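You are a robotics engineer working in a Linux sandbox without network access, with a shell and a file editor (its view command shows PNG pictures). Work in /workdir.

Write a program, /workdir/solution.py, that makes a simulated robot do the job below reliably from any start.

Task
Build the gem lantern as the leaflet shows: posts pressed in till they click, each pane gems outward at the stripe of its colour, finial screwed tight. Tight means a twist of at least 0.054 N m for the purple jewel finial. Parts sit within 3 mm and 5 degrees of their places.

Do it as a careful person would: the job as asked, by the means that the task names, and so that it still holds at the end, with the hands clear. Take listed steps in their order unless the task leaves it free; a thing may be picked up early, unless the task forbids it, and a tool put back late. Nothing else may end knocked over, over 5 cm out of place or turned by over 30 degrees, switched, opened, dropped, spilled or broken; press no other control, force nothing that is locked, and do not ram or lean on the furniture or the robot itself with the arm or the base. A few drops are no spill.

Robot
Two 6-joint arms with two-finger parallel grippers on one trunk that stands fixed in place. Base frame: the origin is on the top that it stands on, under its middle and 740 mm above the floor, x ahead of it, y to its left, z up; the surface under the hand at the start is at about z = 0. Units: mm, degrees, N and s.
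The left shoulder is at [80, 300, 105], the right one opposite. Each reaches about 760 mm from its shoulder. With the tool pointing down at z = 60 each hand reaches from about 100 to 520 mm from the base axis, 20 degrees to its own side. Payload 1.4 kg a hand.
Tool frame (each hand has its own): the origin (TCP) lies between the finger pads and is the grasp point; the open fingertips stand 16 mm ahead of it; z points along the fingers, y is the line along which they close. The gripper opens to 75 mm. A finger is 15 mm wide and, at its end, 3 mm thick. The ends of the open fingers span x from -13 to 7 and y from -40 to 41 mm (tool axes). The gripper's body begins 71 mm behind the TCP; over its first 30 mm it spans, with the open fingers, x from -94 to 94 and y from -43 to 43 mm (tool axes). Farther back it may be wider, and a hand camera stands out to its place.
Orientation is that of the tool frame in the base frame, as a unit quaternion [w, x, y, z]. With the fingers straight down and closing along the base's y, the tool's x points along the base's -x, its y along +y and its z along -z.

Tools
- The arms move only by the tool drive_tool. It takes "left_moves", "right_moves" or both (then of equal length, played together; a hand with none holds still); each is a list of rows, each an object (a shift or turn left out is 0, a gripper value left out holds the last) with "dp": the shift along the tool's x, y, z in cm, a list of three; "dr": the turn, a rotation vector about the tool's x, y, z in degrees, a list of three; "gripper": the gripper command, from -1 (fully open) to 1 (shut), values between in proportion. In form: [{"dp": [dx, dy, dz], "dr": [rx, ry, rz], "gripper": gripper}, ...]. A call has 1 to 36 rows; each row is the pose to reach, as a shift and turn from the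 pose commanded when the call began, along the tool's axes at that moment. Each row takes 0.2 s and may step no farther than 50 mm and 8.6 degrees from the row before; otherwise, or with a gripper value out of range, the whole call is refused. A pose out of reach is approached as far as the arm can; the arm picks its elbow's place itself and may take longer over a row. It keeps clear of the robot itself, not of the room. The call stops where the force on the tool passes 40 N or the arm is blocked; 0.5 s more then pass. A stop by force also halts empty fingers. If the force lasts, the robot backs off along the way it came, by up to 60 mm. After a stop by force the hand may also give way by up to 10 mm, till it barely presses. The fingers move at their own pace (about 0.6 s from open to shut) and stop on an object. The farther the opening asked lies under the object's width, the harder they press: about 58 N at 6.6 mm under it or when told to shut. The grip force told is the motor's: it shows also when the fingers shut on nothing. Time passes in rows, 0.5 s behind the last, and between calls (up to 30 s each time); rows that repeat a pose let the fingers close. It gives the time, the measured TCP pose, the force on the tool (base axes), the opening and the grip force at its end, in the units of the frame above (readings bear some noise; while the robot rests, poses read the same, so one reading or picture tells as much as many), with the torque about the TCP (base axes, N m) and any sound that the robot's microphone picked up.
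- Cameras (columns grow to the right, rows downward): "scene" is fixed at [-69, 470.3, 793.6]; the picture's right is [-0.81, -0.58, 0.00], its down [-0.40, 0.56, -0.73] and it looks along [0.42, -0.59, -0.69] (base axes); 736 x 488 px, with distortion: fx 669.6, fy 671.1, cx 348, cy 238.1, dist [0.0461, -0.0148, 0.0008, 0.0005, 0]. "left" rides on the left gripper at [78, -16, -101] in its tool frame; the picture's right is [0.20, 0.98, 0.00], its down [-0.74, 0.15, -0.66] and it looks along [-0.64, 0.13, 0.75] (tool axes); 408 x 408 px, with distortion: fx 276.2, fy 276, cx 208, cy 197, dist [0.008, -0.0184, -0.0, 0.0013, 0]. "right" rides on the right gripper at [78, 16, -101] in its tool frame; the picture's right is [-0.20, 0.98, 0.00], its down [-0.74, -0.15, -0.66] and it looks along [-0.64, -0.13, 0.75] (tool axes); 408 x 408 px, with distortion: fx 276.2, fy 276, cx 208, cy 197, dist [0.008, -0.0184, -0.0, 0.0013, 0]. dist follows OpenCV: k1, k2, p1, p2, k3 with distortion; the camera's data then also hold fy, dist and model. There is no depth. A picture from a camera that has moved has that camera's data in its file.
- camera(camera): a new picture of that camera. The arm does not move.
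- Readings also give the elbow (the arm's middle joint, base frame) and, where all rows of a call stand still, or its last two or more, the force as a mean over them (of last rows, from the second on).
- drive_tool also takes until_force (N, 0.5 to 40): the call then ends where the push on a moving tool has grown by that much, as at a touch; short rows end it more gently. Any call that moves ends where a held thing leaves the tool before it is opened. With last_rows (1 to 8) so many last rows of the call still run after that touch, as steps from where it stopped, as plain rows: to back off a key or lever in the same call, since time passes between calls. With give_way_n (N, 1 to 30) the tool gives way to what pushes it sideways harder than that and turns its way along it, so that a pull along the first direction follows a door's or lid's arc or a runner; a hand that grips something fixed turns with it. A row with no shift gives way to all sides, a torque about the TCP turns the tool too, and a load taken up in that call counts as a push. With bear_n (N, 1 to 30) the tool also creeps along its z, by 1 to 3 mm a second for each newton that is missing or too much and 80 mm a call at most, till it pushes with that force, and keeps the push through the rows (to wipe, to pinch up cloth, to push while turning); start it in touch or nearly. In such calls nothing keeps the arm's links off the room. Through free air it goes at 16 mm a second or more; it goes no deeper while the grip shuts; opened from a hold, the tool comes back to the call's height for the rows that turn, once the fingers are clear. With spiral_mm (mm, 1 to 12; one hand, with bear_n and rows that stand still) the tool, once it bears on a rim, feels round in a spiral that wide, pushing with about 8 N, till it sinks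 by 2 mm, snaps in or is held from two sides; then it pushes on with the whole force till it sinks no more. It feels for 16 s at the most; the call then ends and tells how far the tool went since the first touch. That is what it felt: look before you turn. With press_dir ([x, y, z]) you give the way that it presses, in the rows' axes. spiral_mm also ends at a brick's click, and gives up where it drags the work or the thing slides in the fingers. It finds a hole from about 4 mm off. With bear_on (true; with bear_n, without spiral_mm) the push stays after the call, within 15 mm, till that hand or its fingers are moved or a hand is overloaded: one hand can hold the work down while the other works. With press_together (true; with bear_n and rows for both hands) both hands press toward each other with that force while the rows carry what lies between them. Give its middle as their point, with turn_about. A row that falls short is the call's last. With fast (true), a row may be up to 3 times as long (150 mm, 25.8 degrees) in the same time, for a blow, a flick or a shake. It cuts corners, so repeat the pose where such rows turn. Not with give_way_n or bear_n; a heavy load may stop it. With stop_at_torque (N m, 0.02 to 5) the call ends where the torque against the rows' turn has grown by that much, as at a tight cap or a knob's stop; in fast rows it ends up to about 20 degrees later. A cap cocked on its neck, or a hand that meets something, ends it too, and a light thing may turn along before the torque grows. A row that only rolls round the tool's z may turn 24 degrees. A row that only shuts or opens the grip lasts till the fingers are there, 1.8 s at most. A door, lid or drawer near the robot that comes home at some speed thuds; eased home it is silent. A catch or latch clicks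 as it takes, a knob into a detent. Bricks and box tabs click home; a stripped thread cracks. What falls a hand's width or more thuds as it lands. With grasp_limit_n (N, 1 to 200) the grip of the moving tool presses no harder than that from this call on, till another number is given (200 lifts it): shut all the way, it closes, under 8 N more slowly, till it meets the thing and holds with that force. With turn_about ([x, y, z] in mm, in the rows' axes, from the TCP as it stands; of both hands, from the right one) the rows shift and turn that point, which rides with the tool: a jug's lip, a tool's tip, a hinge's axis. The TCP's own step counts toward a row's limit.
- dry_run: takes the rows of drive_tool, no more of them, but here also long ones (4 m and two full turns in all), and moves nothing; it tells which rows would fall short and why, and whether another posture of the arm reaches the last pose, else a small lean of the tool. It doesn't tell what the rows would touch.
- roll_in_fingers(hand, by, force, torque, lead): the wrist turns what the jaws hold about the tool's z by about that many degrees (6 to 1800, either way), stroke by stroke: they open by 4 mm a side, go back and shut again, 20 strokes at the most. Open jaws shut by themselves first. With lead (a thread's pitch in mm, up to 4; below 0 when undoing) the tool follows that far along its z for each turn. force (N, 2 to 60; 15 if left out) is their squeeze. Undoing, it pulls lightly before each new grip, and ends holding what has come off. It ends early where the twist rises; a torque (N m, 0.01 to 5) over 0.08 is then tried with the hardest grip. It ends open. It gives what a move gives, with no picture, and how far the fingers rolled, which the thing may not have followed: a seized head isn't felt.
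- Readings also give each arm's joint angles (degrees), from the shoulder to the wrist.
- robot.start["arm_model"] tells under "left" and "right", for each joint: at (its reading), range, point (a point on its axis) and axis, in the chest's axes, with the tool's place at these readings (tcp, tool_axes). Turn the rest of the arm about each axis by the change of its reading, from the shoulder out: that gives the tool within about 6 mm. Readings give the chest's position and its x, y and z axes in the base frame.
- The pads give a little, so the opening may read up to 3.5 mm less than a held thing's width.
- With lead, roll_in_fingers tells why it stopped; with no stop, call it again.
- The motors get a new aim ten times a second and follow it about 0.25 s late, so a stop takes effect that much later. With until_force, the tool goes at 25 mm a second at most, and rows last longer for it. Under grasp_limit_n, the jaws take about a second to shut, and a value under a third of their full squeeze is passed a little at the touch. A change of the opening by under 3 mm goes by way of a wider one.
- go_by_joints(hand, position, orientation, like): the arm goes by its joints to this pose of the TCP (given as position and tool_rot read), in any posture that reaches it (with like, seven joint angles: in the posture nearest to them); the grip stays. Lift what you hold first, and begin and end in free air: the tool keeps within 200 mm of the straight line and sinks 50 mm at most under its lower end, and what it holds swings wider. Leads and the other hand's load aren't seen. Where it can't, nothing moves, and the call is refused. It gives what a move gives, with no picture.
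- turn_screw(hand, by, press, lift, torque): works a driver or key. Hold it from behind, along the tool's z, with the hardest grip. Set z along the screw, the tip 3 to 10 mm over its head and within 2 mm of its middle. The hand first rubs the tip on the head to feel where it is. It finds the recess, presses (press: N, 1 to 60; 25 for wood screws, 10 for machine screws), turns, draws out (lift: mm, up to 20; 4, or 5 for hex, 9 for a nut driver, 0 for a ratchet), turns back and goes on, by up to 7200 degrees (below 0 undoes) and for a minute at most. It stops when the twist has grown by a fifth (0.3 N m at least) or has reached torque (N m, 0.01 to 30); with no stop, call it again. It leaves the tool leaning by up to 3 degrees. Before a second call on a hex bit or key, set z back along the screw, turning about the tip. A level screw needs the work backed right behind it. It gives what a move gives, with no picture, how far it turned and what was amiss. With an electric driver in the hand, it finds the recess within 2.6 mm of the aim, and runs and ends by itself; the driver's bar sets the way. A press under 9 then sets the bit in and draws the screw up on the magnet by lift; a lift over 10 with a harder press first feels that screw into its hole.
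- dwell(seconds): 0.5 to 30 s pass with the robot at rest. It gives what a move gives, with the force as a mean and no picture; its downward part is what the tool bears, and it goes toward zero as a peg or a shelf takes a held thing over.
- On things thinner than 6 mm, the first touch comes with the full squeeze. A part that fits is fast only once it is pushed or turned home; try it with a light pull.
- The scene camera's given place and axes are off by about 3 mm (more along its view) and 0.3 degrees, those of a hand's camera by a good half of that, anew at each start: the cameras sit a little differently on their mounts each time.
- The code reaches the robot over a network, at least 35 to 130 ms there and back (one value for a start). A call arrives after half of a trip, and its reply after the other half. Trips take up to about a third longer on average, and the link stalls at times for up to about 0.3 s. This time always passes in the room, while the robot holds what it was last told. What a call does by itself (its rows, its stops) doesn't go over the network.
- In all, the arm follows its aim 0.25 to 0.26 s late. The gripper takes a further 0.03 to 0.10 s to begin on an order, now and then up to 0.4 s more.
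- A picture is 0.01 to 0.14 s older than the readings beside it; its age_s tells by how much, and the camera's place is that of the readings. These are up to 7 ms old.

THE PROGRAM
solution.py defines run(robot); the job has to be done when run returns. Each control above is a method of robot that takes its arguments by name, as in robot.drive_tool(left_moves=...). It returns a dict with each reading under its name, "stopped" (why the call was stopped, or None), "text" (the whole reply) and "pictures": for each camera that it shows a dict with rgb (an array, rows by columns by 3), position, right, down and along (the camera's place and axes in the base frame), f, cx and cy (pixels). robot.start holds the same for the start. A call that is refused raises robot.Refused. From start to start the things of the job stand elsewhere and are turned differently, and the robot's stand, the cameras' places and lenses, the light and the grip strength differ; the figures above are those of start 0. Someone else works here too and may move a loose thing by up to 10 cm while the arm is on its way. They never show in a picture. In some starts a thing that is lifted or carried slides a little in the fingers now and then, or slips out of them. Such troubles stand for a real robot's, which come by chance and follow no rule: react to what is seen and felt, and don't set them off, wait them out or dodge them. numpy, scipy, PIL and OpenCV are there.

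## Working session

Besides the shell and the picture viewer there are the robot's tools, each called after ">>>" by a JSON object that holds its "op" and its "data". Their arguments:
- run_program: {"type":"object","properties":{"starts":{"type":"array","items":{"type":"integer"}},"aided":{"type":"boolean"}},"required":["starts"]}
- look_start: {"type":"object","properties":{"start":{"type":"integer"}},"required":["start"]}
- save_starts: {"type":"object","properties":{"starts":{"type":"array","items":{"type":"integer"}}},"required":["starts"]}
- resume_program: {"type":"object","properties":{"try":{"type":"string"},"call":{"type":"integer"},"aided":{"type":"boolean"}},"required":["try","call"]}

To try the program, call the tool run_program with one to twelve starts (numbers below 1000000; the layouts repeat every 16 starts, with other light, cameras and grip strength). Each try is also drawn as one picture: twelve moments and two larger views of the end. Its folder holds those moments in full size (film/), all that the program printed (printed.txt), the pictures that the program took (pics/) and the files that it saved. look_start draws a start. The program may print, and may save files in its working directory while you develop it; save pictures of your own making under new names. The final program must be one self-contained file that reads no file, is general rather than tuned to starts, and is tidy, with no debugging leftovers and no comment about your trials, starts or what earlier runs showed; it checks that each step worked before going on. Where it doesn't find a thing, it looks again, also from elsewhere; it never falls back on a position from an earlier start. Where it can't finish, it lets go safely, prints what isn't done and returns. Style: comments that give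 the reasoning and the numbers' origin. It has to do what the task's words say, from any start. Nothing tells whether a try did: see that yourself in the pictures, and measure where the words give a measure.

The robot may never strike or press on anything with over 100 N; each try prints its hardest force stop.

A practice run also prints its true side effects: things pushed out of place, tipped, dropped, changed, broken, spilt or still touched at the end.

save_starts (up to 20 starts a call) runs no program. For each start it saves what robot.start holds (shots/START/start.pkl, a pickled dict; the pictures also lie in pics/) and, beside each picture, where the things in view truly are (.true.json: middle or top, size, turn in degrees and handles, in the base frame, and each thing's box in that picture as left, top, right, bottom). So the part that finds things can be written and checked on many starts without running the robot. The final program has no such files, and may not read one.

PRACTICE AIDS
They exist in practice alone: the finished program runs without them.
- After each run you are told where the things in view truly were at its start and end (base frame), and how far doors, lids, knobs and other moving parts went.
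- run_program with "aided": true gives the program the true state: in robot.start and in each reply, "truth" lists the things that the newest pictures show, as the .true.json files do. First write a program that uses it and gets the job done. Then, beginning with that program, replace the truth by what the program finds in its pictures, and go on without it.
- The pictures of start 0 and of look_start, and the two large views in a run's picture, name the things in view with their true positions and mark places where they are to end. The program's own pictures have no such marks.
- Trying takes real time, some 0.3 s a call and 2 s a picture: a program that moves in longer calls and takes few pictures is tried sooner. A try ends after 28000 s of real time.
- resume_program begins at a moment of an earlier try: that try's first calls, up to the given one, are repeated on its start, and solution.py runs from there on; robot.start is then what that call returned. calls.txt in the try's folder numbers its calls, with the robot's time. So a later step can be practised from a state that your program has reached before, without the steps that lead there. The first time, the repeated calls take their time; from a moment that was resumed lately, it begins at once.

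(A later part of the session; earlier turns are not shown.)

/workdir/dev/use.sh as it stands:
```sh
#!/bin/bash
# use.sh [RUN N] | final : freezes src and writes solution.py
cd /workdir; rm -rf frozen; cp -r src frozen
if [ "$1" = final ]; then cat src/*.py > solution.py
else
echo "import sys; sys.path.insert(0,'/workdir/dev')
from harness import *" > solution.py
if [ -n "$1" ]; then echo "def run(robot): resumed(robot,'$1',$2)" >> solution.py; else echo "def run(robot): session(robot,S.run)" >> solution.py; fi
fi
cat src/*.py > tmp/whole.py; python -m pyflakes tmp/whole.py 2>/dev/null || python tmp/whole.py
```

View /workdir/tmp/b.png

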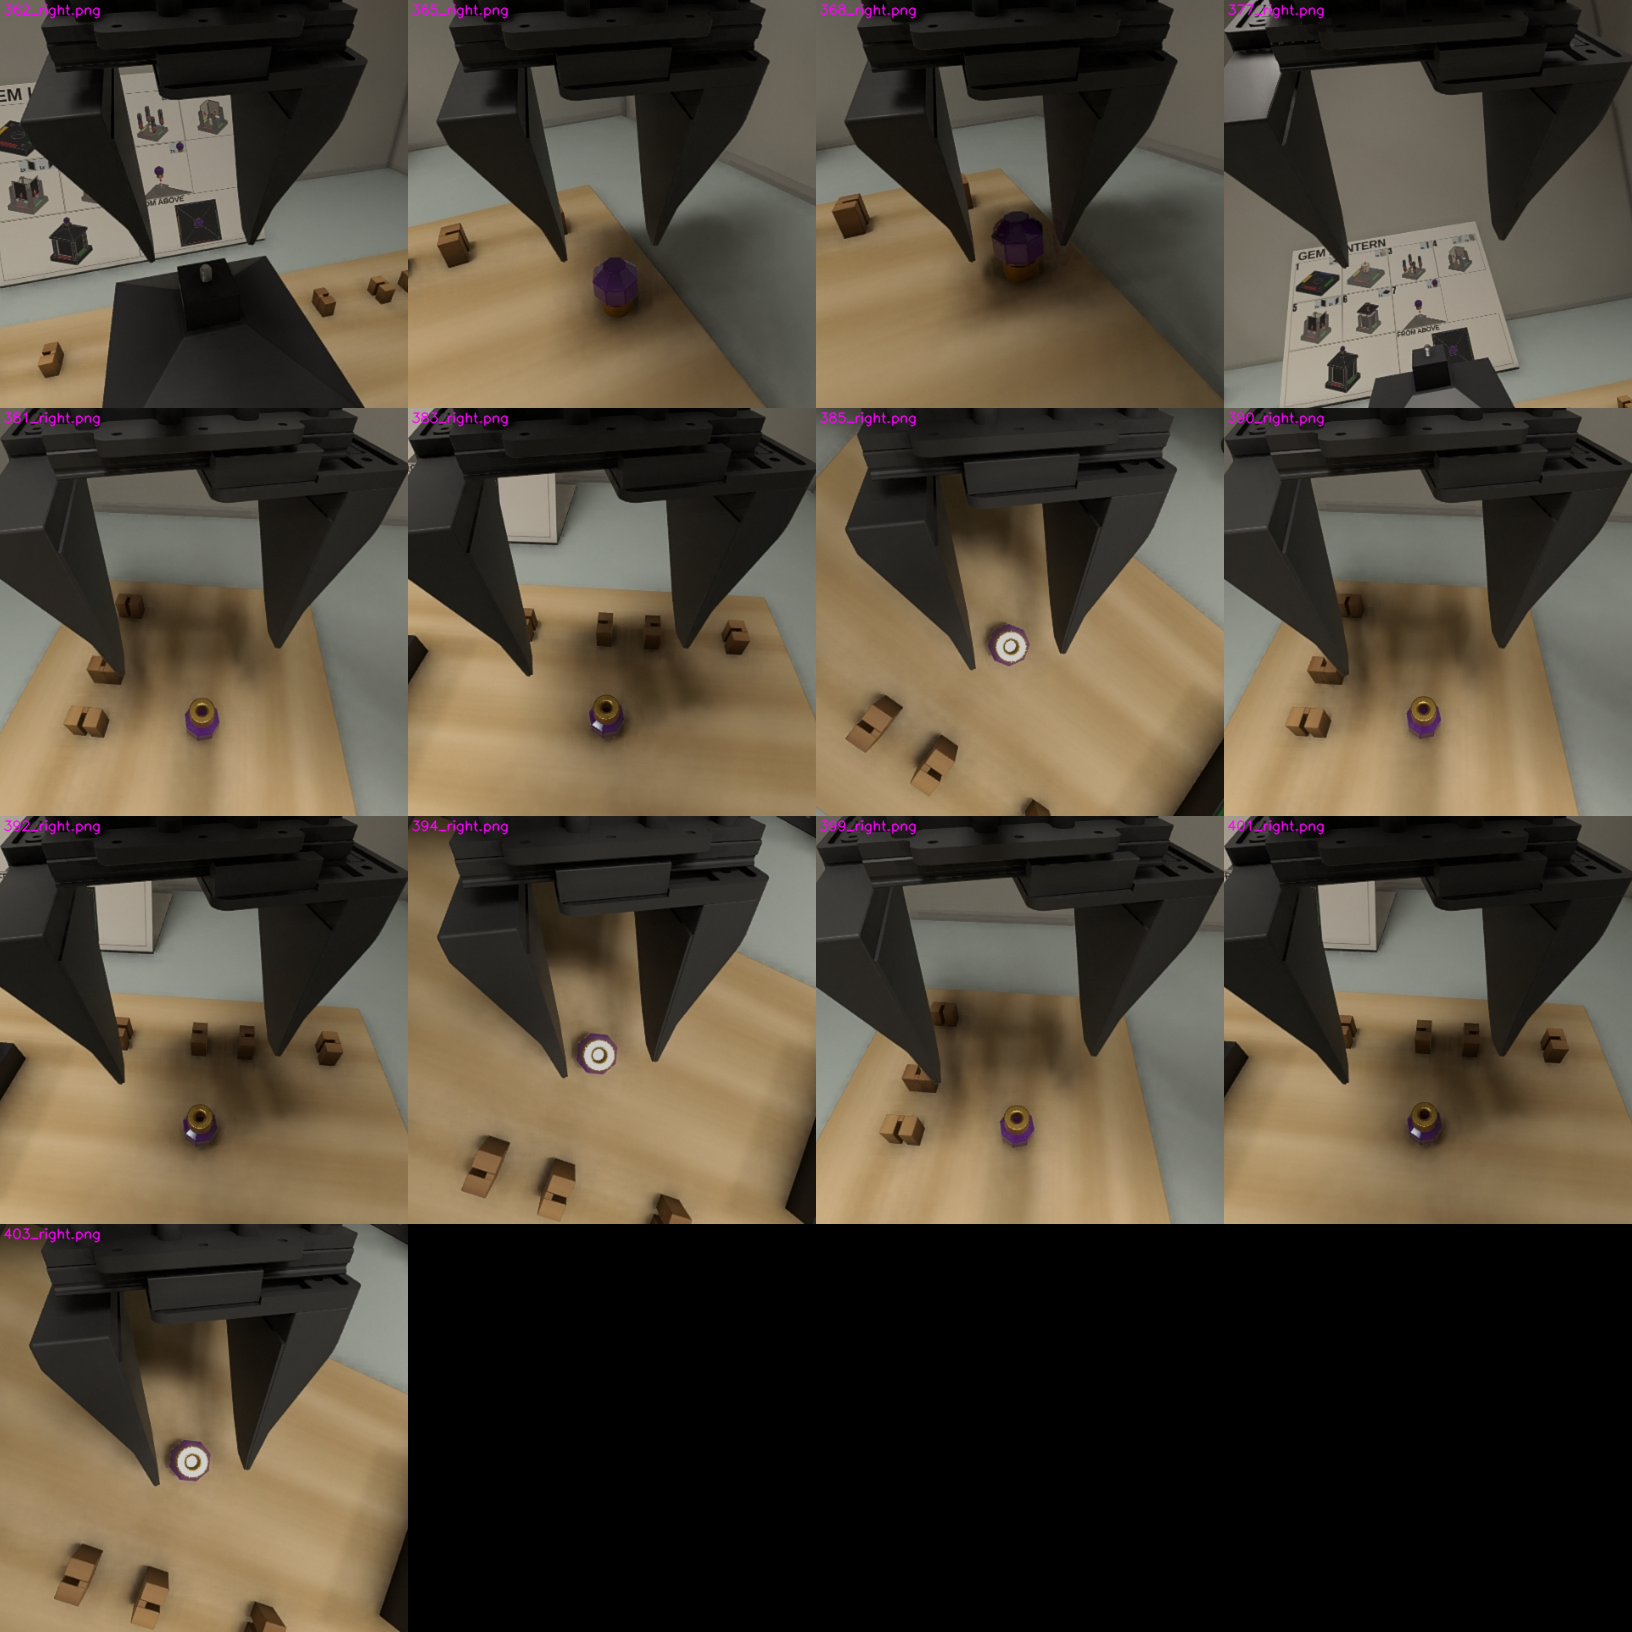

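```bash
cd /workdir && cat src/40_world.py src/30_vision.py; cat dev/lib.py
```

```text
# ---------------------------------------------------------------- what is where

class Part:
    """A loose piece. Its pose is kept relative to the board, a hand, or the part it stands on."""

    def __init__(self, name, kind, shape):
        self.name, self.kind, self.shape = name, kind, shape
        self.anchor = None
        self.hand = None
        self.grip = None
        self.base = None
        self.built = False
        self.fast = False  # its catch or thread has taken, so it must not be lifted again
        self.hint = None  # while it is lost: the spot at which to look first
        self.failed = []  # moves that got stuck


View = collections.namedtuple("View", "picture camera scene")


class World:
    """A Kalman filter over the errors of arms and cameras and over the places of the parts.

    The readings are some degrees off, mostly by constant joint offsets. Every picture that shows
    the board refines these errors; parts are then measured in the same picture.
    """

    # Standard deviations: mm and degrees for poses, degrees for joints. They cover what the robot's
    # description gives: hands 2 to 6 degrees off, and cameras about 3 mm and 0.3 degrees.
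    PRIORS = {"foot": [25, 25, 8, 0.8, 0.8, 0.5], "offset": [0.5, 1, 1.5, 4, 2, 3],
              "sag": [0, 0.3, 0.5, 0.5, 0.6, 0], "play": [0.1, 0.04, 0.04, 0.08, 0.08, 0.08],
              "mount": [1.5, 1.5, 2.5, 0.25, 0.25, 0.25]}
    SCENE_PRIOR = [6, 6, 8, 0.5, 0.5, 0.5]

    def __init__(self, robot):
        self.robot = robot
        self.plinth = Part("plinth", "plinth", PLINTH)
        self.candle = Part("candle", "candle", CANDLE)
        self.posts = [Part(f"post {k + 1}", "post", POST) for k in range(4)]
        self.panes = {c: Part(c + " pane", "pane", pane_shape(c)) for c in STRIPE_YAW}
        self.roof = Part("roof", "roof", ROOF)
        self.finial = Part("finial", "finial", FINIAL)
        self.leaflet = Part("leaflet", "leaflet", LEAFLET)
        self.stand = Part("stand", "stand", STAND)  # its frame is the robot's base frame
        self.kit = [self.plinth, self.candle, *self.posts, *self.panes.values(), self.roof, self.finial]
        self.parts = [*self.kit, self.leaflet, self.stand]
        names = ["scene", *itertools.product(HANDS, self.PRIORS), *self.parts]
        self.slot = {name: np.arange(6 * k, 6 * k + 6) for k, name in enumerate(names)}
        self.state = np.zeros(6 * len(names))
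        self.spread = np.zeros((len(self.state),) * 2)
        self.told, self.joints, self.width, self.mount = {}, {}, {}, {}
        self.reply = None
        self.plinth_gone = False
        self.plinth_hidden = False  # from the scene camera, wherever the arms are
        self.fitness = 0.0  # of the last match: about 1 for a good one, 0 by chance
        self.hear(robot.start)
        # Until the board is seen, the robot is taken to be as near to the side wall as it can stand.
        self.put(self.stand, shift(-300, WALL_Y + 420, 0), np.zeros(6))
        self._reset("scene", self.SCENE_PRIOR)
        for hand in HANDS:
            self.mount[hand] = inv(self.told[hand]) @ Picture(hand, robot.start["pictures"][hand]).told
            for name, sigma in self.PRIORS.items():
                self._reset((hand, name), sigma)
            # However far the hand is turned from its reading, its tip is only millimetres off.
            rates = self._rates(lambda state, hand=hand: self.tool(hand, state),
                                self._arm_slots(hand), at(self.told[hand]))[:3]
            gain = self.spread @ rates.T
            self.spread -= gain @ np.linalg.solve(rates @ gain + 9.0**2 * np.eye(3), gain.T)

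    def hear(self, reply):
        """Takes in the readings of a reply."""
        self.reply = reply
        for hand in HANDS:
            w, x, y, z = reply[hand + "_tool_rot"]
            self.told[hand] = shift(reply[hand + "_position"])
            self.told[hand][:3, :3] = Rotation.from_quat([x, y, z, w]).as_matrix()
            # Joint readings are rounded to 0.1 degrees (0.7 mm at the hand); poses are finer.
            rounded, fine = np.delete(reply[hand + "_joint angles"], 2), inverse(hand, self.told[hand])
            self.joints[hand] = fine if np.abs(fine - rounded).max() < 2 else rounded
            self.width[hand] = reply[hand + "_width"]

    def _reset(self, name, sigma):
        slot = self.slot[name]
        self.state[slot] = self.spread[slot, :] = self.spread[:, slot] = 0
        self.loosen(name, sigma)

    def belief(self):
        """A copy of the estimates, to return to after trying a guess."""
        return self.state.copy(), self.spread.copy(), self.stand.anchor, self.plinth.anchor

    def return_to(self, belief):
        self.state, self.spread = belief[0].copy(), belief[1].copy()
        self.stand.anchor, self.plinth.anchor = belief[2:]

    def loosen(self, name, sigma):
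        """Admits that something may have changed by about this much."""
        self.spread[self.slot[name], self.slot[name]] += np.square(sigma)

    def moved(self, hand, strained=False):
        """Joint play is new after each move; links also bend while the hand presses."""
        self._reset((hand, "play"), np.array(self.PRIORS["play"]) * (4 if strained else 1))
        self.loosen((hand, "offset"), [0.01] * 6)

    def _arm_slots(self, hand):
        return np.hstack([self.slot[hand, name] for name in self.PRIORS])

    def _joint_error(self, hand, joints, state):
        offset, sag, play = (state[self.slot[hand, name]] for name in ("offset", "sag", "play"))
        lean = np.zeros(np.shape(joints))
        lean[..., 1:4] = np.cumsum(joints[..., 1:4], -1)
        lean[..., 4] = joints[..., 4] - 90
        return offset + play + sag * np.sin(np.radians(lean))

    def _foot(self, hand, state):
        own = nudge(state[self.slot[hand, "foot"]])
        return self.pose(self.stand, state) @ pivot(ARM_FOOT * [1, SIDE[hand], 0], own)

    def links(self, hand, joints=None, state=None):
        """True link frames at these joint readings."""
        state = self.state if state is None else state
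        joints = self.joints[hand] if joints is None else np.asarray(joints, float)
        foot = self._foot(hand, state)
        return [foot @ frame
                for frame in link_frames(hand, joints + self._joint_error(hand, joints, state))]

    def tool(self, hand, state=None):
        return self.links(hand, None, state)[-1]

    def joints_for(self, hand, tool):
        """The joint readings at which the tool truly stands at a pose (or a stack of them)."""
        true = inverse(hand, inv(self._foot(hand, self.state)) @ tool)
        first = true - self._joint_error(hand, true, self.state)
        return true - self._joint_error(hand, first, self.state)

    def camera(self, picture, state=None):
        state = self.state if state is None else state
        if picture.camera == "scene":
            return self.pose(self.stand, state) @ picture.told @ nudge(state[self.slot["scene"]])
        hand = picture.camera
        return self.tool(hand, state) @ self.mount[hand] @ nudge(state[self.slot[hand, "mount"]])

    def pose(self, part, state=None):
        """A part's pose in the board's frame; None stands for the board."""
        if part is None:
            return np.eye(4)
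        state = self.state if state is None else state
        own = nudge(state[self.slot[part]])
        if part.hand:
            return self.tool(part.hand, state) @ own @ part.anchor
        return self.pose(part.base, state) @ pivot(at(part.anchor), own) @ part.anchor

    def place(self, spot):
        """The pose of a part that rests at a spot."""
        return self.pose(spot.base) @ spot.pose

    def grasp(self, part):
        """The tool's pose in the frame of the part that it holds."""
        return inv(self.pose(part)) @ self.tool(part.hand)

    def put(self, part, pose, sigma, base=None):
        """Believes a part to rest at a pose; sigma is along and about the axes of its base."""
        part.anchor, part.hand, part.base = inv(self.pose(base)) @ pose, None, base
        self._reset(part, sigma)

    def attach(self, part, hand, grasp, sigma):
        """Believes a part to be held; sigma is along and about the tool's axes."""
        part.anchor, part.hand, part.base = inv(grasp), hand, None
        self._reset(part, sigma)

    def forget(self, part):
        """Gives up the belief about a part and about whatever stands on it."""
        part.anchor = part.hand = part.base = None
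        for other in self.parts:
            if other.base is part:
                self.forget(other)

    def known(self):
        return [part for part in self.parts if part.anchor is not None]

    def _rates(self, pose_at, slots, centre):
        """How a pose moves (mm at the centre, degrees) for each unit of the state."""
        rates = np.zeros((6, len(self.state)))
        back = inv(pose_at(self.state))
        for index in slots:
            if self.spread[index, index] > 0:
                state = self.state.copy()
                state[index] += 0.01
                change = pose_at(state) @ back
                rates[:3, index] = (carry(change, centre) - centre) / 0.01
                rates[3:, index] = np.degrees(change[[2, 0, 1], [1, 2, 0]]) / 0.01
        return rates

    def scene(self, camera, without=None):
        """Shapes and poses of the board, the known parts, and the robot as it may hide them."""
        scene = [(BOARD, np.eye(4))]
        scene += [(part.shape, self.pose(part)) for part in self.known() if part is not without]
        for hand in HANDS:
            frames = self.links(hand)
            scene += [(FINGER_MASK[side], frames[-1] @ shift(0, side * self.width[hand] / 2, 0))
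                      for side in (-1, 1)] + [(PALM_MASK, frames[-1])]
            scene += list(zip(LINK_MASKS[:2] if hand == camera else LINK_MASKS, frames))
            if hand != camera:
                scene.append((WRIST_MASK, frames[-1]))
        return scene

    def measure(self, picture, part=None, least=0.55):
        """Matches a part (or the board) to a picture.

        Returns the share of its expected edges that were found, or None if too few are in view.
        The estimate changes only where that share is at least `least`: grain and shadows alone
        supply up to about half of the edges.
        """
        body = 0 if part is None else 1 + self.known().index(part)
        slots = [self.slot[self.stand],
                 self.slot["scene"] if picture.camera == "scene" else self._arm_slots(picture.camera)]
        link = part
        while link:
            slots += [self.slot[link]] + ([self._arm_slots(link.hand)] if link.hand else [])
            link = link.base
        prior = self.state.copy()
        for step in range(4):
            camera = self.camera(picture)
            edges = Edges(picture, camera, self.scene(picture.camera), body)
            if edges.count < 12:
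                self.state, self.fitness = prior, 0.0
                return None

            def seen(state, camera=camera):
                return camera @ inv(self.camera(picture, state)) @ self.pose(part, state)

            rates = self._rates(seen, np.unique(np.hstack(slots)), edges.centre)
            spread = rates @ self.spread @ rates.T
            mean = rates @ (prior - self.state)
            move = edges.best_move(mean, spread, wide=step == 0)
            information, pull = edges.evidence(move, 0.6)
            gain = self.spread @ rates.T @ np.linalg.inv(np.eye(6) + information @ spread)
            self.state = prior + gain @ (pull - information @ mean)
            if np.abs(edges.rate @ move).max() < 1.0:
                break
        share = edges.share(move)
        self.fitness = edges.merit(move, mean, spread) / edges.vote.sum()
        if share >= least:
            self.spread = self.spread - gain @ information @ rates @ self.spread
            self.spread = (self.spread + self.spread.T) / 2
        else:
            self.state = prior
        return share

    def track(self, picture, part):
        """Like measure, for a resting part that may have been nudged, slightly or else by more."""
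        before = self.belief()
        share = self.measure(picture, part)
        best, place = self.belief(), carry(self.pose(part), part.shape.middle)
        pushed = np.array([10, 10, 0, 0, 0, 5] if part is self.plinth else [6, 6, 1.5, 2, 2, 8])
        for sigma in (np.minimum(pushed, 1.2), pushed):
            if share is None or share > 0.9:
                break
            self.return_to(before)
            self.loosen(part, sigma)
            moved = self.measure(picture, part) or 0
            # A match farther off may be a neighbour that looks the same: posts stand 50 mm apart.
            near = norm(carry(self.pose(part), part.shape.middle) - place) < 22
            if near and moved >= max(share + 0.1, 0.65):
                share, best = moved, self.belief()
        self.return_to(best)
        return share

    def track_load(self, picture, part):
        """Like measure, for a held part that may have slid in the fingers.

        Its long edges fit anywhere along a slide, so each length is tried by itself. One picture
        hardly tells a slide from a sideways shift; downward and outward is by far the likelier.
        """
        way = unit((UP - self.tool(part.hand)[2, :3]) * [1, 0, 1])
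        guesses = [(0, [0.2, 0.1, 0.2, 0.1, 0.3, 0.1], 0), (0, [4, 0.2, 6, 0.4, 5, 0.5], 0.25)]
        guesses += [(slide, [slide / 8, 0.1, 1.2, 0.1, 1.5, 0.1], 0.04 if slide > 0 else 0.12)
                    for slide in (-3, 3, 6, 9, 12)]
        before, outcomes = self.belief(), []
        for slide, sigma, handicap in guesses:
            self.return_to(before)
            self.state[self.slot[part][:3]] += slide * way
            self.loosen(part, sigma)
            self.measure(picture, part)
            outcomes.append((self.fitness - handicap, self.belief()))
        self.return_to(max(outcomes, key=lambda outcome: outcome[0])[1])

    def snap(self, camera):
        """A new picture."""
        picture = Picture(camera, self.robot.camera(camera=camera)["pictures"][camera])
        if camera == "scene":
            self.loosen("scene", [0.2, 0.2, 0.2, 0.01, 0.01, 0.01])
        return picture

    def look(self, camera):
        """A new picture, with the camera's place corrected by the plinth and the board in it."""
        picture = self.snap(camera)
        share = None if camera == "scene" and self.plinth_hidden else self.track(picture, self.plinth)
        if share is not None:
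            self.plinth_gone = share < 0.45
        self.measure(picture)
        if self.roof.built:
            self.track(picture, self.roof)
        return picture

    def view(self, picture, without=None):
        """A picture with its camera's pose and what it should show, to be used later on."""
        return View(picture, self.camera(picture), self.scene(picture.camera, without))
< truncated lines 308-359 >
... solid, face, paint."""
    depth = np.full(len(rays), np.inf)
    met = np.full((len(rays), 4), -1)
    met[:, 3] = PAINTS.index("room")
    length2 = (rays**2).sum(1)
    for body, (shape, pose) in enumerate(scene):
        origin, local = (eye - at(pose)) @ pose[:3, :3], rays @ pose[:3, :3]
        for number, solid in enumerate(shape.solids):
            toward = solid.middle - origin
            near = np.flatnonzero(toward @ toward - (local @ toward)**2 / length2 < solid.radius**2)
            if not len(near):
                continue
            rate = local[near] @ solid.planes[:, :3].T + 1e-12
            reach = -(solid.planes[:, :3] @ origin + solid.planes[:, 3]) / rate
            entries = np.where(rate < 0, reach, -np.inf)
            entry = entries.max(1)
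            hit = ((entry < np.where(rate > 0, reach, np.inf).min(1)) & (entry > 0)
                   & (entry < depth[near]))
            depth[near[hit]] = entry[hit]
            met[near[hit]] = (body, number, 0, solid.paint)
            met[near[hit], 2] = entries.argmax(1)[hit]
    return depth, met


class Edges:
    """The edges that one body of a scene should show, and the steps in the picture near them."""

    MISS = 0.08  # weight of "this edge does not show" against a clear step's weight of 1

    def __init__(self, picture, camera, scene, body):
        shape, pose = scene[body]
        self.picture = picture
        sight = carry(inv(pose), at(camera)) - shape.point
        first, second = (sight * shape.first).sum(1) > 0, (sight * shape.second).sum(1) > 0
        sharp = (shape.first * shape.second).sum(1) < 0.85
        to_camera = inv(camera) @ pose
        local = carry(to_camera, shape.point)
        pixel = picture.pixel(local)
        along = picture.pixel(carry(to_camera, shape.point + shape.along)) - pixel
        stride = np.ceil(3.5 / np.maximum(norm(along) * shape.spacing, 0.05)).astype(int)
        keep = np.flatnonzero(((first != second) | (first & sharp)) & (local[:, 2] > 25)
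                              & picture.holds(pixel) & (np.arange(len(local)) % stride == 0))
        across = unit(along[keep]) @ np.array([[0, 1], [-1, 0]])
        sides = np.vstack([pixel[keep] - 1.3 * across, pixel[keep] + 1.3 * across, pixel[keep]])
        depth, met = cast(scene, at(camera), picture.rays(sides) @ camera[:3, :3].T)
        before, after, _ = np.split(met, 3)
        own = [(side[:, 0] == body) & (side[:, 1] == shape.solid[keep]) for side in (before, after)]
        behind = depth.reshape(3, -1) - local[keep, 2]
        masked = (met[:, 3].reshape(3, -1) == PAINTS.index("robot")) & (behind < 5)
        shows = (own[0] | own[1]) & (before != after).any(1) & (behind[2] > -0.6) & ~masked.any(0)
        keep = keep[shows]
        self.count = len(keep)
        self.pixel, self.across = pixel[keep], across[shows]
        self.change = PAINT_TONE[after[shows, 3]] - PAINT_TONE[before[shows, 3]]
        self.clear = norm(self.change) > 0.5
        # Pixels across the edge for each mm of shift and each degree of turn about the middle.
        points = carry(pose, shape.point[keep])
        push = np.stack([((picture.pixel(carry(inv(camera), points + 0.1 * axis)) - self.pixel)
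                          * self.across).sum(1) / 0.1 for axis in np.eye(3)], 1)
        self.centre = carry(pose, shape.middle)
        self.rate = np.c_[push, np.radians(np.cross(points - self.centre, push))]
        # Points of one edge share its error of about 0.3 px and 0.15 mm, so each counts for less.
        mates = np.bincount(shape.line[keep], minlength=1)[shape.line[keep]]
        self.variance = 0.3**2 + (0.3**2 + (0.15 * norm(push))**2) * (1 + mates) / 2
        self.vote = np.where(self.clear, 1.0, 0.6) / np.sqrt(1 + mates / 4)
        self.offset = self.strength = None

    def search(self, span):
        """Finds the best steps in colour within span pixels to both sides of each point."""
        steps = np.arange(-span - 2, span + 2.01, 0.5)
        line = self.pixel[:, None] + steps[None, :, None] * self.across[:, None]
        aside = (self.across @ np.array([[0, 1], [-1, 0]]))[:, None]
        colours = sum(sample(self.picture.smooth, line + k * aside) for k in (-1.2, 0, 1.2)) / 3
        slope = norm(colours[:, 4:-2] - colours[:, 2:-4])
        tone = log_colour(colours)
        change = (tone[:, 6:] - tone[:, :-6])[:, 1:-1]
        agree = np.maximum((unit(change) * unit(self.change)[:, None]).sum(2), 0)
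        wanted = np.minimum(0.45 * norm(self.change), 0.5)[:, None] + 1e-6
        strength = np.where(self.clear[:, None], np.minimum(norm(change) / wanted, 1) * agree**2,
                            np.clip(norm(change) / 0.15 - 0.2, 0, 0.8))
        low, peak, high = slope[:, :-2], slope[:, 1:-1], slope[:, 2:]
        strength *= (peak > low) & (peak >= high) & self.picture.holds(line[:, 4:-4], 1)
        offset = steps[4:-4] + 0.25 * (high - low) / np.maximum(2 * peak - low - high, 1e-3)
        best = np.argsort(-strength, axis=1)[:, :3 + int(span / 6)]
        self.strength = np.take_along_axis(strength, best, 1)
        self.offset = np.clip(np.take_along_axis(offset, best, 1), -99, 99)

    def _kernel(self, moves, blur):
        miss = self.offset - (moves @ self.rate.T)[..., None]
        return self.strength * np.exp(-0.5 * np.minimum((miss / blur)**2, 40))

    def score(self, moves, blur):
        return np.log1p(self._kernel(moves, blur).max(-1) / self.MISS) @ self.vote

    def merit(self, move, mean, spread):
        """The score beyond chance (1 for each edge, of up to 2.6), less what a normal prior objects."""
        objection = (move - mean) @ np.linalg.solve(spread + 1e-8 * np.eye(6), move - mean) / 2
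        return self.score(move, 0.9) - self.vote.sum() - objection

    def share(self, move):
        """The part of the edges that the picture shows where this move puts them."""
        found = self._kernel(move, 0.9).max(-1) > 0.2
        return float(found @ self.vote / self.vote.sum())

    def evidence(self, move, blur):
        """Normal equations for the move, each step weighted by how near this move comes to it."""
        kernel = self._kernel(move, blur)
        weight = kernel / (self.MISS + kernel.sum(1, keepdims=True)) / self.variance[:, None]
        weight /= max(1.0, blur)**2
        return (self.rate.T * weight.sum(1)) @ self.rate, self.rate.T @ (weight * self.offset).sum(1)

    def best_move(self, mean, spread, wide):
        """The most likely move under a normal prior. A wide search starts from many draws."""
        stiffness = np.linalg.inv(spread + 1e-8 * np.eye(6))
        starts, blurs = [np.zeros(6)], [1.2, 0.8, 0.6, 0.6]
        if wide:
            doubt = np.sqrt(((self.rate @ spread) * self.rate).sum(1))
            self.search(int(np.clip(3 * np.percentile(doubt, 80), 5, 70)))
            blur = np.clip(np.median(doubt) / 3.5, 1.2, 6)
            draws = np.random.default_rng(0).multivariate_normal(mean, 1.3 * spread, 900,
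                                                                 check_valid="ignore")
            scores = np.hstack([self.score(some, blur) for some in np.split(draws, 9)])
            starts += list(draws[np.argsort(-scores)[:12]])
            blurs = list(np.geomspace(blur, 0.6, 9))
        else:
            self.search(5)
        moves = []
        for move in starts:
            for blur in blurs:
                information, pull = self.evidence(move, blur)
                move = np.linalg.solve(information + stiffness, pull + stiffness @ mean)
            moves.append(move)
        return max(moves, key=lambda move: self.merit(move, mean, spread))


import glob,pickle,sys
exec(compile(''.join(open(f).read() for f in sorted(glob.glob('/workdir/src/*.py'))).replace('self.count = len(keep)','self.count = len(keep); self.kept = keep'),'/workdir/tmp/all.py','exec'))
open('/workdir/tmp/all.py','w').write(''.join(open(f).read() for f in sorted(glob.glob('/workdir/src/*.py'))))
from mont import mont,up
np.set_printoptions(precision=2,suppress=True,linewidth=170)
def overlay(pic,cam,scene,s=3,box=None,gamma=.7,bodies=None):
    im=up(pic.rgb,s,None,gamma).copy()
    for b,(sh,_) in enumerate(scene):
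        if PAINTS[sh.solids[0].paint]=='robot' or (bodies is not None and b not in bodies): continue
        e=Edges(pic,cam,scene,b)
        if not e.count: continue
        e.search(5);ok=e._kernel(np.zeros(6),0.9).max(-1)>.2
        for p,o in zip(e.pixel,ok):
            cv2.circle(im,tuple(np.round(((p+.5)*s-.5)*8).astype(int).tolist()),max(6,int(2.5*s)),(0,255,255) if o else (255,0,0),-1,cv2.LINE_AA,3)
    if box is not None:
        box=[int(max(0,b*s)) for b in box];im=im[box[1]:box[3],box[0]:box[2]]
    return im[::-1,::-1].copy() if pic.camera!='scene' else im
def fit_rel(pic,cam,scene,body,sig,movecam):
    "independent fit; moves the camera (movecam) or the body"
    sh,pose=scene[body];c=carry(pose,sh.middle)
    if movecam:
        J=np.eye(6);d=c-at(cam);J[:3,3:]=np.radians(np.cross(np.eye(3),d).T);S=J@np.diag(np.square(sig))@J.T
    else: S=np.diag(np.square(sig))*1.
    tot=np.zeros(6);sc=list(scene)
    for it in range(4):
        e=Edges(pic,cam,sc,body)
        if e.count<8: return None,0,None
        m=e.best_move(-tot,S,it==0);tot+=m
        M=shift(m[:3])@pivot(e.centre,turn(m[3:]))
        if movecam: cam=inv(M)@cam
        else: sc[body]=(sh,M@sc[body][1])
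    return (cam if movecam else sc[body][1]),e.share(m),e
MOUNT0={h:np.array([[SIDE[h]*0.2034,-0.7385,-0.6428,77.6],[0.9791,SIDE[h]*0.1534,SIDE[h]*0.1335,-SIDE[h]*16.2],[0,-0.6565,0.7543,-100.6],[0,0,0,1]]) for h in HANDS}
def truth_things(s):
    import json
    T={}
    for c in ['scene','left','right']:
        for t in json.load(open(f'/workdir/shots/{s%16}/pics/000_{c}.true.json'))['things']: T[(t['name'],tuple(t.get('centre',[0])))]=t
    return list(T.values())
def static_scene(s):
    O=[t for t in truth_things(s) if 'plinth' in t['name']][0]['centre'];B=shift(O[0],O[1],0)
    sc=[(BOARD,B)]+[(POST,B@shift(RACK_X,y,RACK_TOP)) for y in RACK_Y]
    sc+=[(pane_shape(c),B@shift(HOLDER_X,y,BOARD_TOP)@yawed(180)@about(1,2.)) for c,y in zip(('blue','yellow','green','red'),HOLDER_Y)]
    for t in truth_things(s):
        for k,sh,h in (('candle',CANDLE,57),('roof',ROOF,62),('finial',FINIAL,32)):
            if k in t['name']: sc.append((sh,shift(t['centre'])@yawed(t['yaw'])@shift(0,0,-h/2)))
    return sc
def own_mask(h,cam,w=75):
    T=cam@inv(MOUNT0[h]);return [(FINGER_MASK[s],T@shift(0,s*w/2,0)) for s in(-1,1)]+[(PALM_MASK,T)]
def edge_report(views,body,R=3.5,minn=15,filt=None):
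    "views: (pic,cam,scene); prints for each model edge where the pictures put it"
    acc={}
    for p,cam,sc in views:
        b=body(sc) if callable(body) else body
        if b is None: continue
        sh,pose=sc[b];e=Edges(p,cam,sc,b)
        if not e.count: continue
        e.search(8)
        for i,k in enumerate(e.kept): acc.setdefault(sh.line[k],[]).append((e.rate[i,:3]@pose[:3,:3],e.offset[i],e.strength[i]))
    for ln in sorted(acc):
        v=acc[ln]
        if len(v)<minn: continue
        mid=sh.point[sh.line==ln].mean(0);d=sh.along[ln]
        if filt and not filt(sh.solid[ln],mid,d): continue
        A,O,S=map(np.array,zip(*v));a=unit(np.cross(d,np.eye(3)[np.argmin(abs(d))]));b=np.cross(d,a)
        g=np.arange(-R,R+.01,.2);G=np.array([x*a+y*b for x in g for y in g])
        sc=np.array([np.log1p((S*np.exp(-.5*((O-(A@m)[:,None])/.6)**2)).max(1)/.08).mean() for m in G])-0.01*norm(G)**2
        m=G[sc.argmax()];w=np.linalg.eigvalsh(unit(A).T@unit(A)/len(A))
        print(sh.solid[ln],'mid',mid.round(1),'dir',d.round(1),'->',(mid+m).round(1),'n',len(v),'sc %.1f cond %.2f'%(sc.max(),w[1]**.5))
class FakeRobot:
    def __init__(s,start): s.start=start
class Lazy(dict):
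    def __missing__(s,k):
        from PIL import Image
        return np.array(Image.open(s['file']))
def load_run(r):
    d=(glob.glob(f'/workdir/runs/{r}') or sorted(glob.glob(f'/workdir/runs/{r}*')))[0]
    if glob.glob(d+'/rec.pkl'): R=pickle.load(open(d+'/rec.pkl','rb'))
    else:
        R=dict(pics=[],log=[]);f=open(d+'/rec2.pkl','rb')
        while True:
            try: k,v=pickle.load(f)
            except Exception: break
            R['pics' if k=='pic' else 'log'].append(v)
        files=[g for g in sorted(glob.glob(d+'/pics/*.png'),key=lambda g:int(g.split('/')[-1].split('_')[0])) if '/000_' not in g]
        for v,g in zip(R['pics'],files): v['data']=Lazy(v['data'],file=g)
    R['start']=pickle.load(open(d+'/start.pkl','rb'));R['dir']=d;return R
def dec(w,v):
    if isinstance(v,tuple) and v and v[0]=='part': return [q for q in w.parts if q.name==v[1]][0]
    if isinstance(v,tuple) and v and v[0]=='spot': return Spot(*[dec(w,x) for x in v[1]])
    return v
def world_of(R,b):
    w=World(FakeRobot(R['start']))
    w.state=b['state'].copy();w.spread=b['spread'].copy();w.mount=dict(b['mount']);w.told=dict(b['told']);w.joints=dict(b['joints']);w.width=dict(b['width'])
    for p,q in zip(w.parts,b['parts']): p.__dict__.update({k:dec(w,v) for k,v in q.items()})
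    return w
def world_at(R,n):
    d=[d for d in R['pics'] if d['n']<=n][-1];return world_of(R,d['belief']),Picture(d['camera'],d['data'])
def world_ck(R,n): return world_of(R,pickle.load(open(R['dir']+f'/ck/{n}.pkl','rb'))['belief'])
def ideal_world(s):
    w=World(FakeRobot(pickle.load(open(f'/workdir/shots/{s}/start.pkl','rb'))));T=truth_things(s)
    O=[t for t in T if 'plinth' in t['name']][0]['centre'];w.put(w.stand,shift(-O[0],-O[1],0),[0]*6)
    w.put(w.plinth,shift(0,0,33),[.1]*6)
    for p,y in zip(w.posts,RACK_Y): w.put(p,shift(RACK_X,y,RACK_TOP),[.1]*6)
    for c,y in zip(("blue", "yellow", "green", "red"), HOLDER_Y): w.put(w.panes[c],shift(HOLDER_X, y, BOARD_TOP) @ yawed(180)@about(1,2.),[.1]*6)
    t=[t for t in T if 'gem lantern leaflet' in t['name']]
    w.put(w.leaflet,w.pose(w.stand)@shift(t[0]['centre'][:2],0)@yawed(t[0]['yaw']+90)@shift(-96,0,0) if t else shift(215,20,0),[.1]*6)
    return w
def tune(make,par,views,sig,rounds=3,steps=(-1.2,-.6,-.25,.25,.6,1.2),fixed=()):
    "views: (pic,cam,scene) with the body first"
    def score(par):
        sh=make(**par);t=0
        for p,cam,sc in views:
            e=Edges(p,cam,[(sh,sc[0][1])]+sc[1:],0)
            if e.count: e.search(3);t+=(e.score(np.zeros(6),.6)-1.2*e.vote.sum())
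        return t
    for r in range(rounds):
        sh=make(**par);shs=[]
        for p,cam,sc in views:
            sc[0]=(sh,sc[0][1]);P,s,e=fit_rel(p,cam,sc,0,sig,False);shs.append(round(s,2))
            if P is not None: sc[0]=(sh,P)
        best=score(par);print(shs,round(best))
        for k in par:
            if k in fixed: continue
            c=[(score({**par,k:par[k]+d}),par[k]+d) for d in steps]+[(best,par[k])]
            best,par[k]=max(c)
        print({k:round(v,2) for k,v in par.items()})
    return par
sys.modules.setdefault('sol',sys.modules[__name__])
```

```bash
cd /workdir && cat src/70_find.py; grep -n "FINIAL\|CANDLE\|ROOF" src/20_shapes.py
```

```text
# ---------------------------------------------------------------- finding things

def grid(*axes):
    """All combinations of some lists of values, one flat array for each list."""
    return [values.ravel() for values in np.meshgrid(*axes, indexing="ij")]


def top_view(picture, camera, xs, ys, height):
    """The picture's log colours on a level plane, and where the picture covers that plane."""
    points = np.stack(np.broadcast_arrays(xs[:, None], ys[None, :], float(height)), -1)
    local = carry(inv(camera), points)
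    pixels = picture.pixel(local)
    return sample(picture.tone, pixels), picture.holds(pixels) & (local[..., 2] > 30), points


def plinth_in(picture, camera):
    """The plinth's pose in the camera's parent frame, from the pattern of its four stripes."""
    cell = 3.0
    xs, ys = np.arange(-400, 400, cell), np.arange(-800, 500, cell)
    tone, covered, _ = top_view(picture, camera, xs, ys, PLINTH_TOP)
    hue = tone[..., 1:] - cv2.blur(tone[..., 1:], (61, 61)) / 2
    maps = {}
    for colour in STRIPE_YAW:
        own = PAINT_TONE[PAINTS.index(colour), 1:] - [0.04, 0.1]
        likeness = np.clip(hue @ own / (own @ own) * 2 - 0.5, 0, 1) * (unit(hue) @ unit(own) > 0.85)
        maps[colour] = (likeness * covered).astype(np.float32)
    window = np.stack(np.meshgrid(*[np.arange(-30, 31) * cell] * 2, indexing="ij"), -1)
    best = (0.0, None)
    for yaw in range(0, 360, 6):
        total = 0
        for colour, side in STRIPE_YAW.items():
            u, v = np.moveaxis(np.abs(window @ yawed(yaw + side)[:2, :2] - [57, 0]), -1, 0)
            stripe, around = (u < 7) & (v < 30), (u < 16) & (v < 42)
            kernel = stripe / stripe.sum() - (around & ~stripe) / (around & ~stripe).sum()
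            total = total + np.maximum(cv2.filter2D(maps[colour], -1, kernel), 0)
        i, j = np.unravel_index(total.argmax(), total.shape)
        if total[i, j] > best[0]:
            best = total[i, j], shift(xs[i], ys[j], PLINTH_TOP) @ yawed(yaw)
    return best[1] if best[0] > 1.3 else None  # one stripe alone scores 1 at the most


# For each kind of part: the radius of the patch that it makes from above, and its attitudes at rest.
# Besides the plain ones, a candle rests on rim and flame, and a finial on its collar or crown.
PATCH = {"candle": 19, "post": 16, "pane": 38, "roof": 58, "finial": 11}
ATTITUDES = {"candle": [(0, [0]), (90, range(0, 360, 24)), (131, range(0, 360, 30))],
             "post": [(0, range(0, 90, 30)), (90, range(0, 360, 15))],
             "pane": [(90, range(0, 180, 15)), (-90, range(0, 180, 15))],
             "roof": [(0, range(0, 90, 15))],
             "finial": [(0, [0, 22]), (180, [0, 22]),
                        *((tilt, range(0, 360, 30)) for tilt in (72, 90, 131))]}


def ring_mean(values, weights, inner, outer):
    """The weighted mean between two radii round each cell, and the mean weight there."""
    span = np.arange(-int(outer), int(outer) + 1)
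    radius = np.hypot(*np.meshgrid(span, span))
    ring = ((radius >= inner) & (radius <= outer)).astype(np.float32)
    total, weight = (cv2.filter2D(image.astype(np.float32), -1, ring / ring.sum(),
                                  borderType=cv2.BORDER_CONSTANT) for image in (values * weights, weights))
    return total / np.maximum(weight, 0.01), weight


def patches_in(view, part):
    """Places where bare table, board or plinth should be, but something of a part's colour and size is.

    The table may end 55 mm behind the robot's middle. The clearest patches come first.
    """
    picture, camera, scene = view
    cell = 3.0
    radius = PATCH[part.kind] / cell
    nearest = at(dict(scene)[STAND])[0] - 40
    tone, covered, points = top_view(picture, camera, np.arange(nearest, 330, cell),
                                     np.arange(WALL_Y, BOARD_Y[1] + 35, cell), 25)
    expected = np.full(covered.shape, -1)
    expected[covered] = cast(scene, at(camera), points[covered] - at(camera))[1][:, 3]
    bare, odd, tint = np.zeros(covered.shape, bool), np.zeros_like(tone), np.zeros(3)
    for paint in map(PAINTS.index, ["room", "wood"] + ["black"] * bool(part.hint)):
        area = ndimage.binary_erosion(expected == paint)
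        if area.sum() > 4 * np.pi * radius**2 + 500 and PAINTS[paint] != "black":
            usual = np.median(tone[area], 0)
            odd[area], tint = tone[area] - usual, usual - PAINT_TONE[paint]
        else:
            odd[area] = tone[area] - tint - PAINT_TONE[paint]
        bare |= area
    # Shadows and grain are wider than the part, so a wide median takes them out.
    coarse = cv2.medianBlur(np.clip(odd * 100 + 128, 0, 255).astype(np.uint8), 2 * int(3 * radius) + 1)
    unusual = np.clip(norm((odd - (coarse - 128.0) / 100) / [0.09, 0.04, 0.045]) - 1, 0, 1)
    alike = 0
    for paint in {solid.paint for solid in part.shape.solids if solid.radius > 14}:
        leeway = 0.07 + 0.3 * norm(PAINT_TONE[paint, 1:])
        distance = norm((tone - tint - PAINT_TONE[paint]) / [0.45, leeway, leeway])
        alike = np.maximum(alike, np.clip(2.3 - distance, 0, 1))
    inside, seen = ring_mean(unusual * alike, bare, 0, radius)
    around, free = ring_mean(unusual * alike, bare, 1.6 * radius, 2.8 * radius)
    strength = (inside - 1.5 * around) * np.sqrt(np.maximum(seen, 0)) * (0.7 + 0.3 * free)
    patches = []
    while strength.max() > 0.22 and len(patches) < 6:
        patches.append(points[np.unravel_index(strength.argmax(), strength.shape)])
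        strength[norm(points - patches[-1]) < 40 + PATCH[part.kind]] = 0
    return patches


def over_board(points):
    """How far points lie inside the board's outline; negative outside."""
    x, y = points[..., 0], points[..., 1]
    return np.min([x - BOARD_X[0], BOARD_X[1] - x, y - BOARD_Y[0], BOARD_Y[1] - y], 0)


def resting(shape, pose):
    """The pose, raised or lowered until the shape touches the table or the board."""
    points = carry(pose, np.vstack([shape.point, shape.corners]))
    return shift(0, 0, (BOARD_TOP * (over_board(points) > 0) - points[:, 2]).max()) @ pose


def guesses_at(part, eye, patch):
    """Poses in which a part may rest so that its middle is seen in line with a patch."""

    def in_line(height):
        return eye + (patch - eye) * (eye[2] - height) / (eye - patch)[2]

    def off_centre(floor):
        return np.abs(in_line(floor + part.shape.bulk[2])[:2]).max()

    shape, guesses = part.shape, []
    inward = [over_board(patch + step) - over_board(patch) for step in np.eye(3)]
    on_edge = abs(over_board(patch)) < PATCH[part.kind] + 15
    floors = [0, BOARD_TOP] if on_edge else [BOARD_TOP * (over_board(patch) > 0)]
    if part.hint:  # what slips over the lantern stays on the plinth; the roof stays on the posts
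        lantern = PLINTH_TOP + POST_HEIGHT * (part.kind == "roof")
        floors = ([floor for floor in floors if off_centre(floor) > 66]
                  + [lantern] * bool(off_centre(lantern) < 80)) or floors
    for tilt, yaws in ATTITUDES[part.kind]:
        stances = [(np.eye(4), floor) for floor in floors]
        if on_edge and tilt == 0:
            # Half on the board and half on the table, it leans away from the board.
            lean = np.degrees(BOARD_TOP / (1.4 * PATCH[part.kind]))
            stances.append((turn(np.cross(inward, UP) * lean), 0))
        for (lean, floor), yaw in itertools.product(stances, yaws):
            pose = lean @ yawed(yaw) @ about(1, tilt) @ shift(-shape.bulk)
            guesses.append(shift(in_line(floor - carry(pose, shape.corners)[:, 2].min())) @ pose)
    return guesses


Fit = collections.namedtuple("Fit", "merit share pose spread")
DOUBTFUL, CLEAR = 7, 14  # merits: fits to grain, shadows or the leaflet's drawings reach about 8


def spread_of(*sigma):
    return np.diag(np.square(sigma, dtype=float) + 1e-6)


def fit(view, shape, pose, spread):
    """Fits a shape to one view, from a guess with some covariance (in mm and degrees)."""
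    picture, camera, scene = view
    total = np.zeros(6)
    for step in range(3):
        edges = Edges(picture, camera, [(shape, pose), *scene], 0)
        if edges.count < 8:
            return Fit(0, 0, pose, spread)
        move = edges.best_move(-total, spread, wide=step == 0)
        total += move
        pose = shift(move[:3]) @ pivot(edges.centre, turn(move[3:])) @ pose
    narrowed = inv(inv(spread) + edges.evidence(move, 0.6)[0])
    # An edge proves little where a known thing has one too.
    sides = np.vstack([edges.pixel - 2 * edges.across, edges.pixel + 2 * edges.across])
    before, after = np.split(cast(scene, at(camera), picture.rays(sides) @ camera[:3, :3].T)[1], 2)
    edges.vote[(before != after).any(1)] *= 0.1
    return Fit(edges.merit(move, move - total, spread), edges.share(move), pose, narrowed)


def ranked(fits):
    return sorted(fits, key=lambda one: -one.merit)


def fits_at(view, part, patch):
    """How well each attitude of a part explains a patch, the best first."""
    aside = 3 + PATCH[part.kind] / 4
    rise, lean = (4, 7) if part.hint else (1, 3)  # what has fallen may lean on something
    spread = spread_of(aside, aside, rise, lean, lean, 8)
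    guesses = guesses_at(part, at(view.camera), patch)
    fits = ranked(fit(view, part.shape, guess, spread) for guess in guesses)
    if part.kind == "post":  # the patch may be anywhere along it
        guesses = [fits[0].pose @ shift(0, 0, slide) @ pivot(POST.middle, about(0, flip))
                   for slide, flip in zip(*grid(range(-45, 46, 15), (0, 180)))]
        fits += [fit(view, POST, guess, spread) for guess in guesses]
    return ranked(fits)


def refit(view, shape, old):
    """Takes a fit on to another view, whose camera's place is about 1 mm off."""
    return fit(view, shape, old.pose, 2 * old.spread + spread_of(1, 1, 0.5, 1, 1, 1))


def sightings_in(views, part):
    """Fits that may be a part: the clear ones as each view comes, then all of them, the best first."""
    doubtful = []
    for view in views:
        fits = [fits_at(view, part, patch)[0] for patch in patches_in(view, part)]
        fits = ranked(one for one in fits if one.merit > DOUBTFUL and one.share > 0.62)
        doubtful += fits
        yield from (one for one in fits if one.merit > CLEAR)
    yield from ranked(doubtful)


def shown(view, points, margin=3):
    """Which points are in a picture, some pixels inside its border, with nothing known before them."""
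    eye, pixels = at(view.camera), view.picture.pixel(carry(inv(view.camera), points))
    return (cast(view.scene, eye, points - eye)[0] > 1) & view.picture.holds(pixels, margin)


def face_hue(view, pose):
    """The colour of a pane's gems, as a direction, weighted by how much of them shows."""
    ys, zs = grid(np.linspace(-24, 24, 9), np.linspace(28, 90, 9))
    points = carry(pose, np.c_[np.full(len(ys), 3.0), ys, zs])
    pixels = view.picture.pixel(carry(inv(view.camera), points))
    hues = sample(view.picture.tone, pixels[None])[0, :, 1:] - PAINT_TONE[PAINTS.index("white"), 1:]
    return shown(view, points) @ hues / len(points)


127:CANDLE = Shape([lathe(24, [(19, 0), (19, 36)], "white"),
131:ROOF = Shape([lathe(4, [(60, 0), (60, 11.1), (16, 34)], "black"),
134:FINIAL = Shape([lathe(8, [(8.5, 9), (12, 14), (12, 24.3), (5.3, 32)], "purple"),
```

```bash
cd /workdir && dev/use.sh && cat solution.py
```

```text
import sys; sys.path.insert(0,'/workdir/dev')
from harness import *
def run(robot): session(robot,S.run)
```

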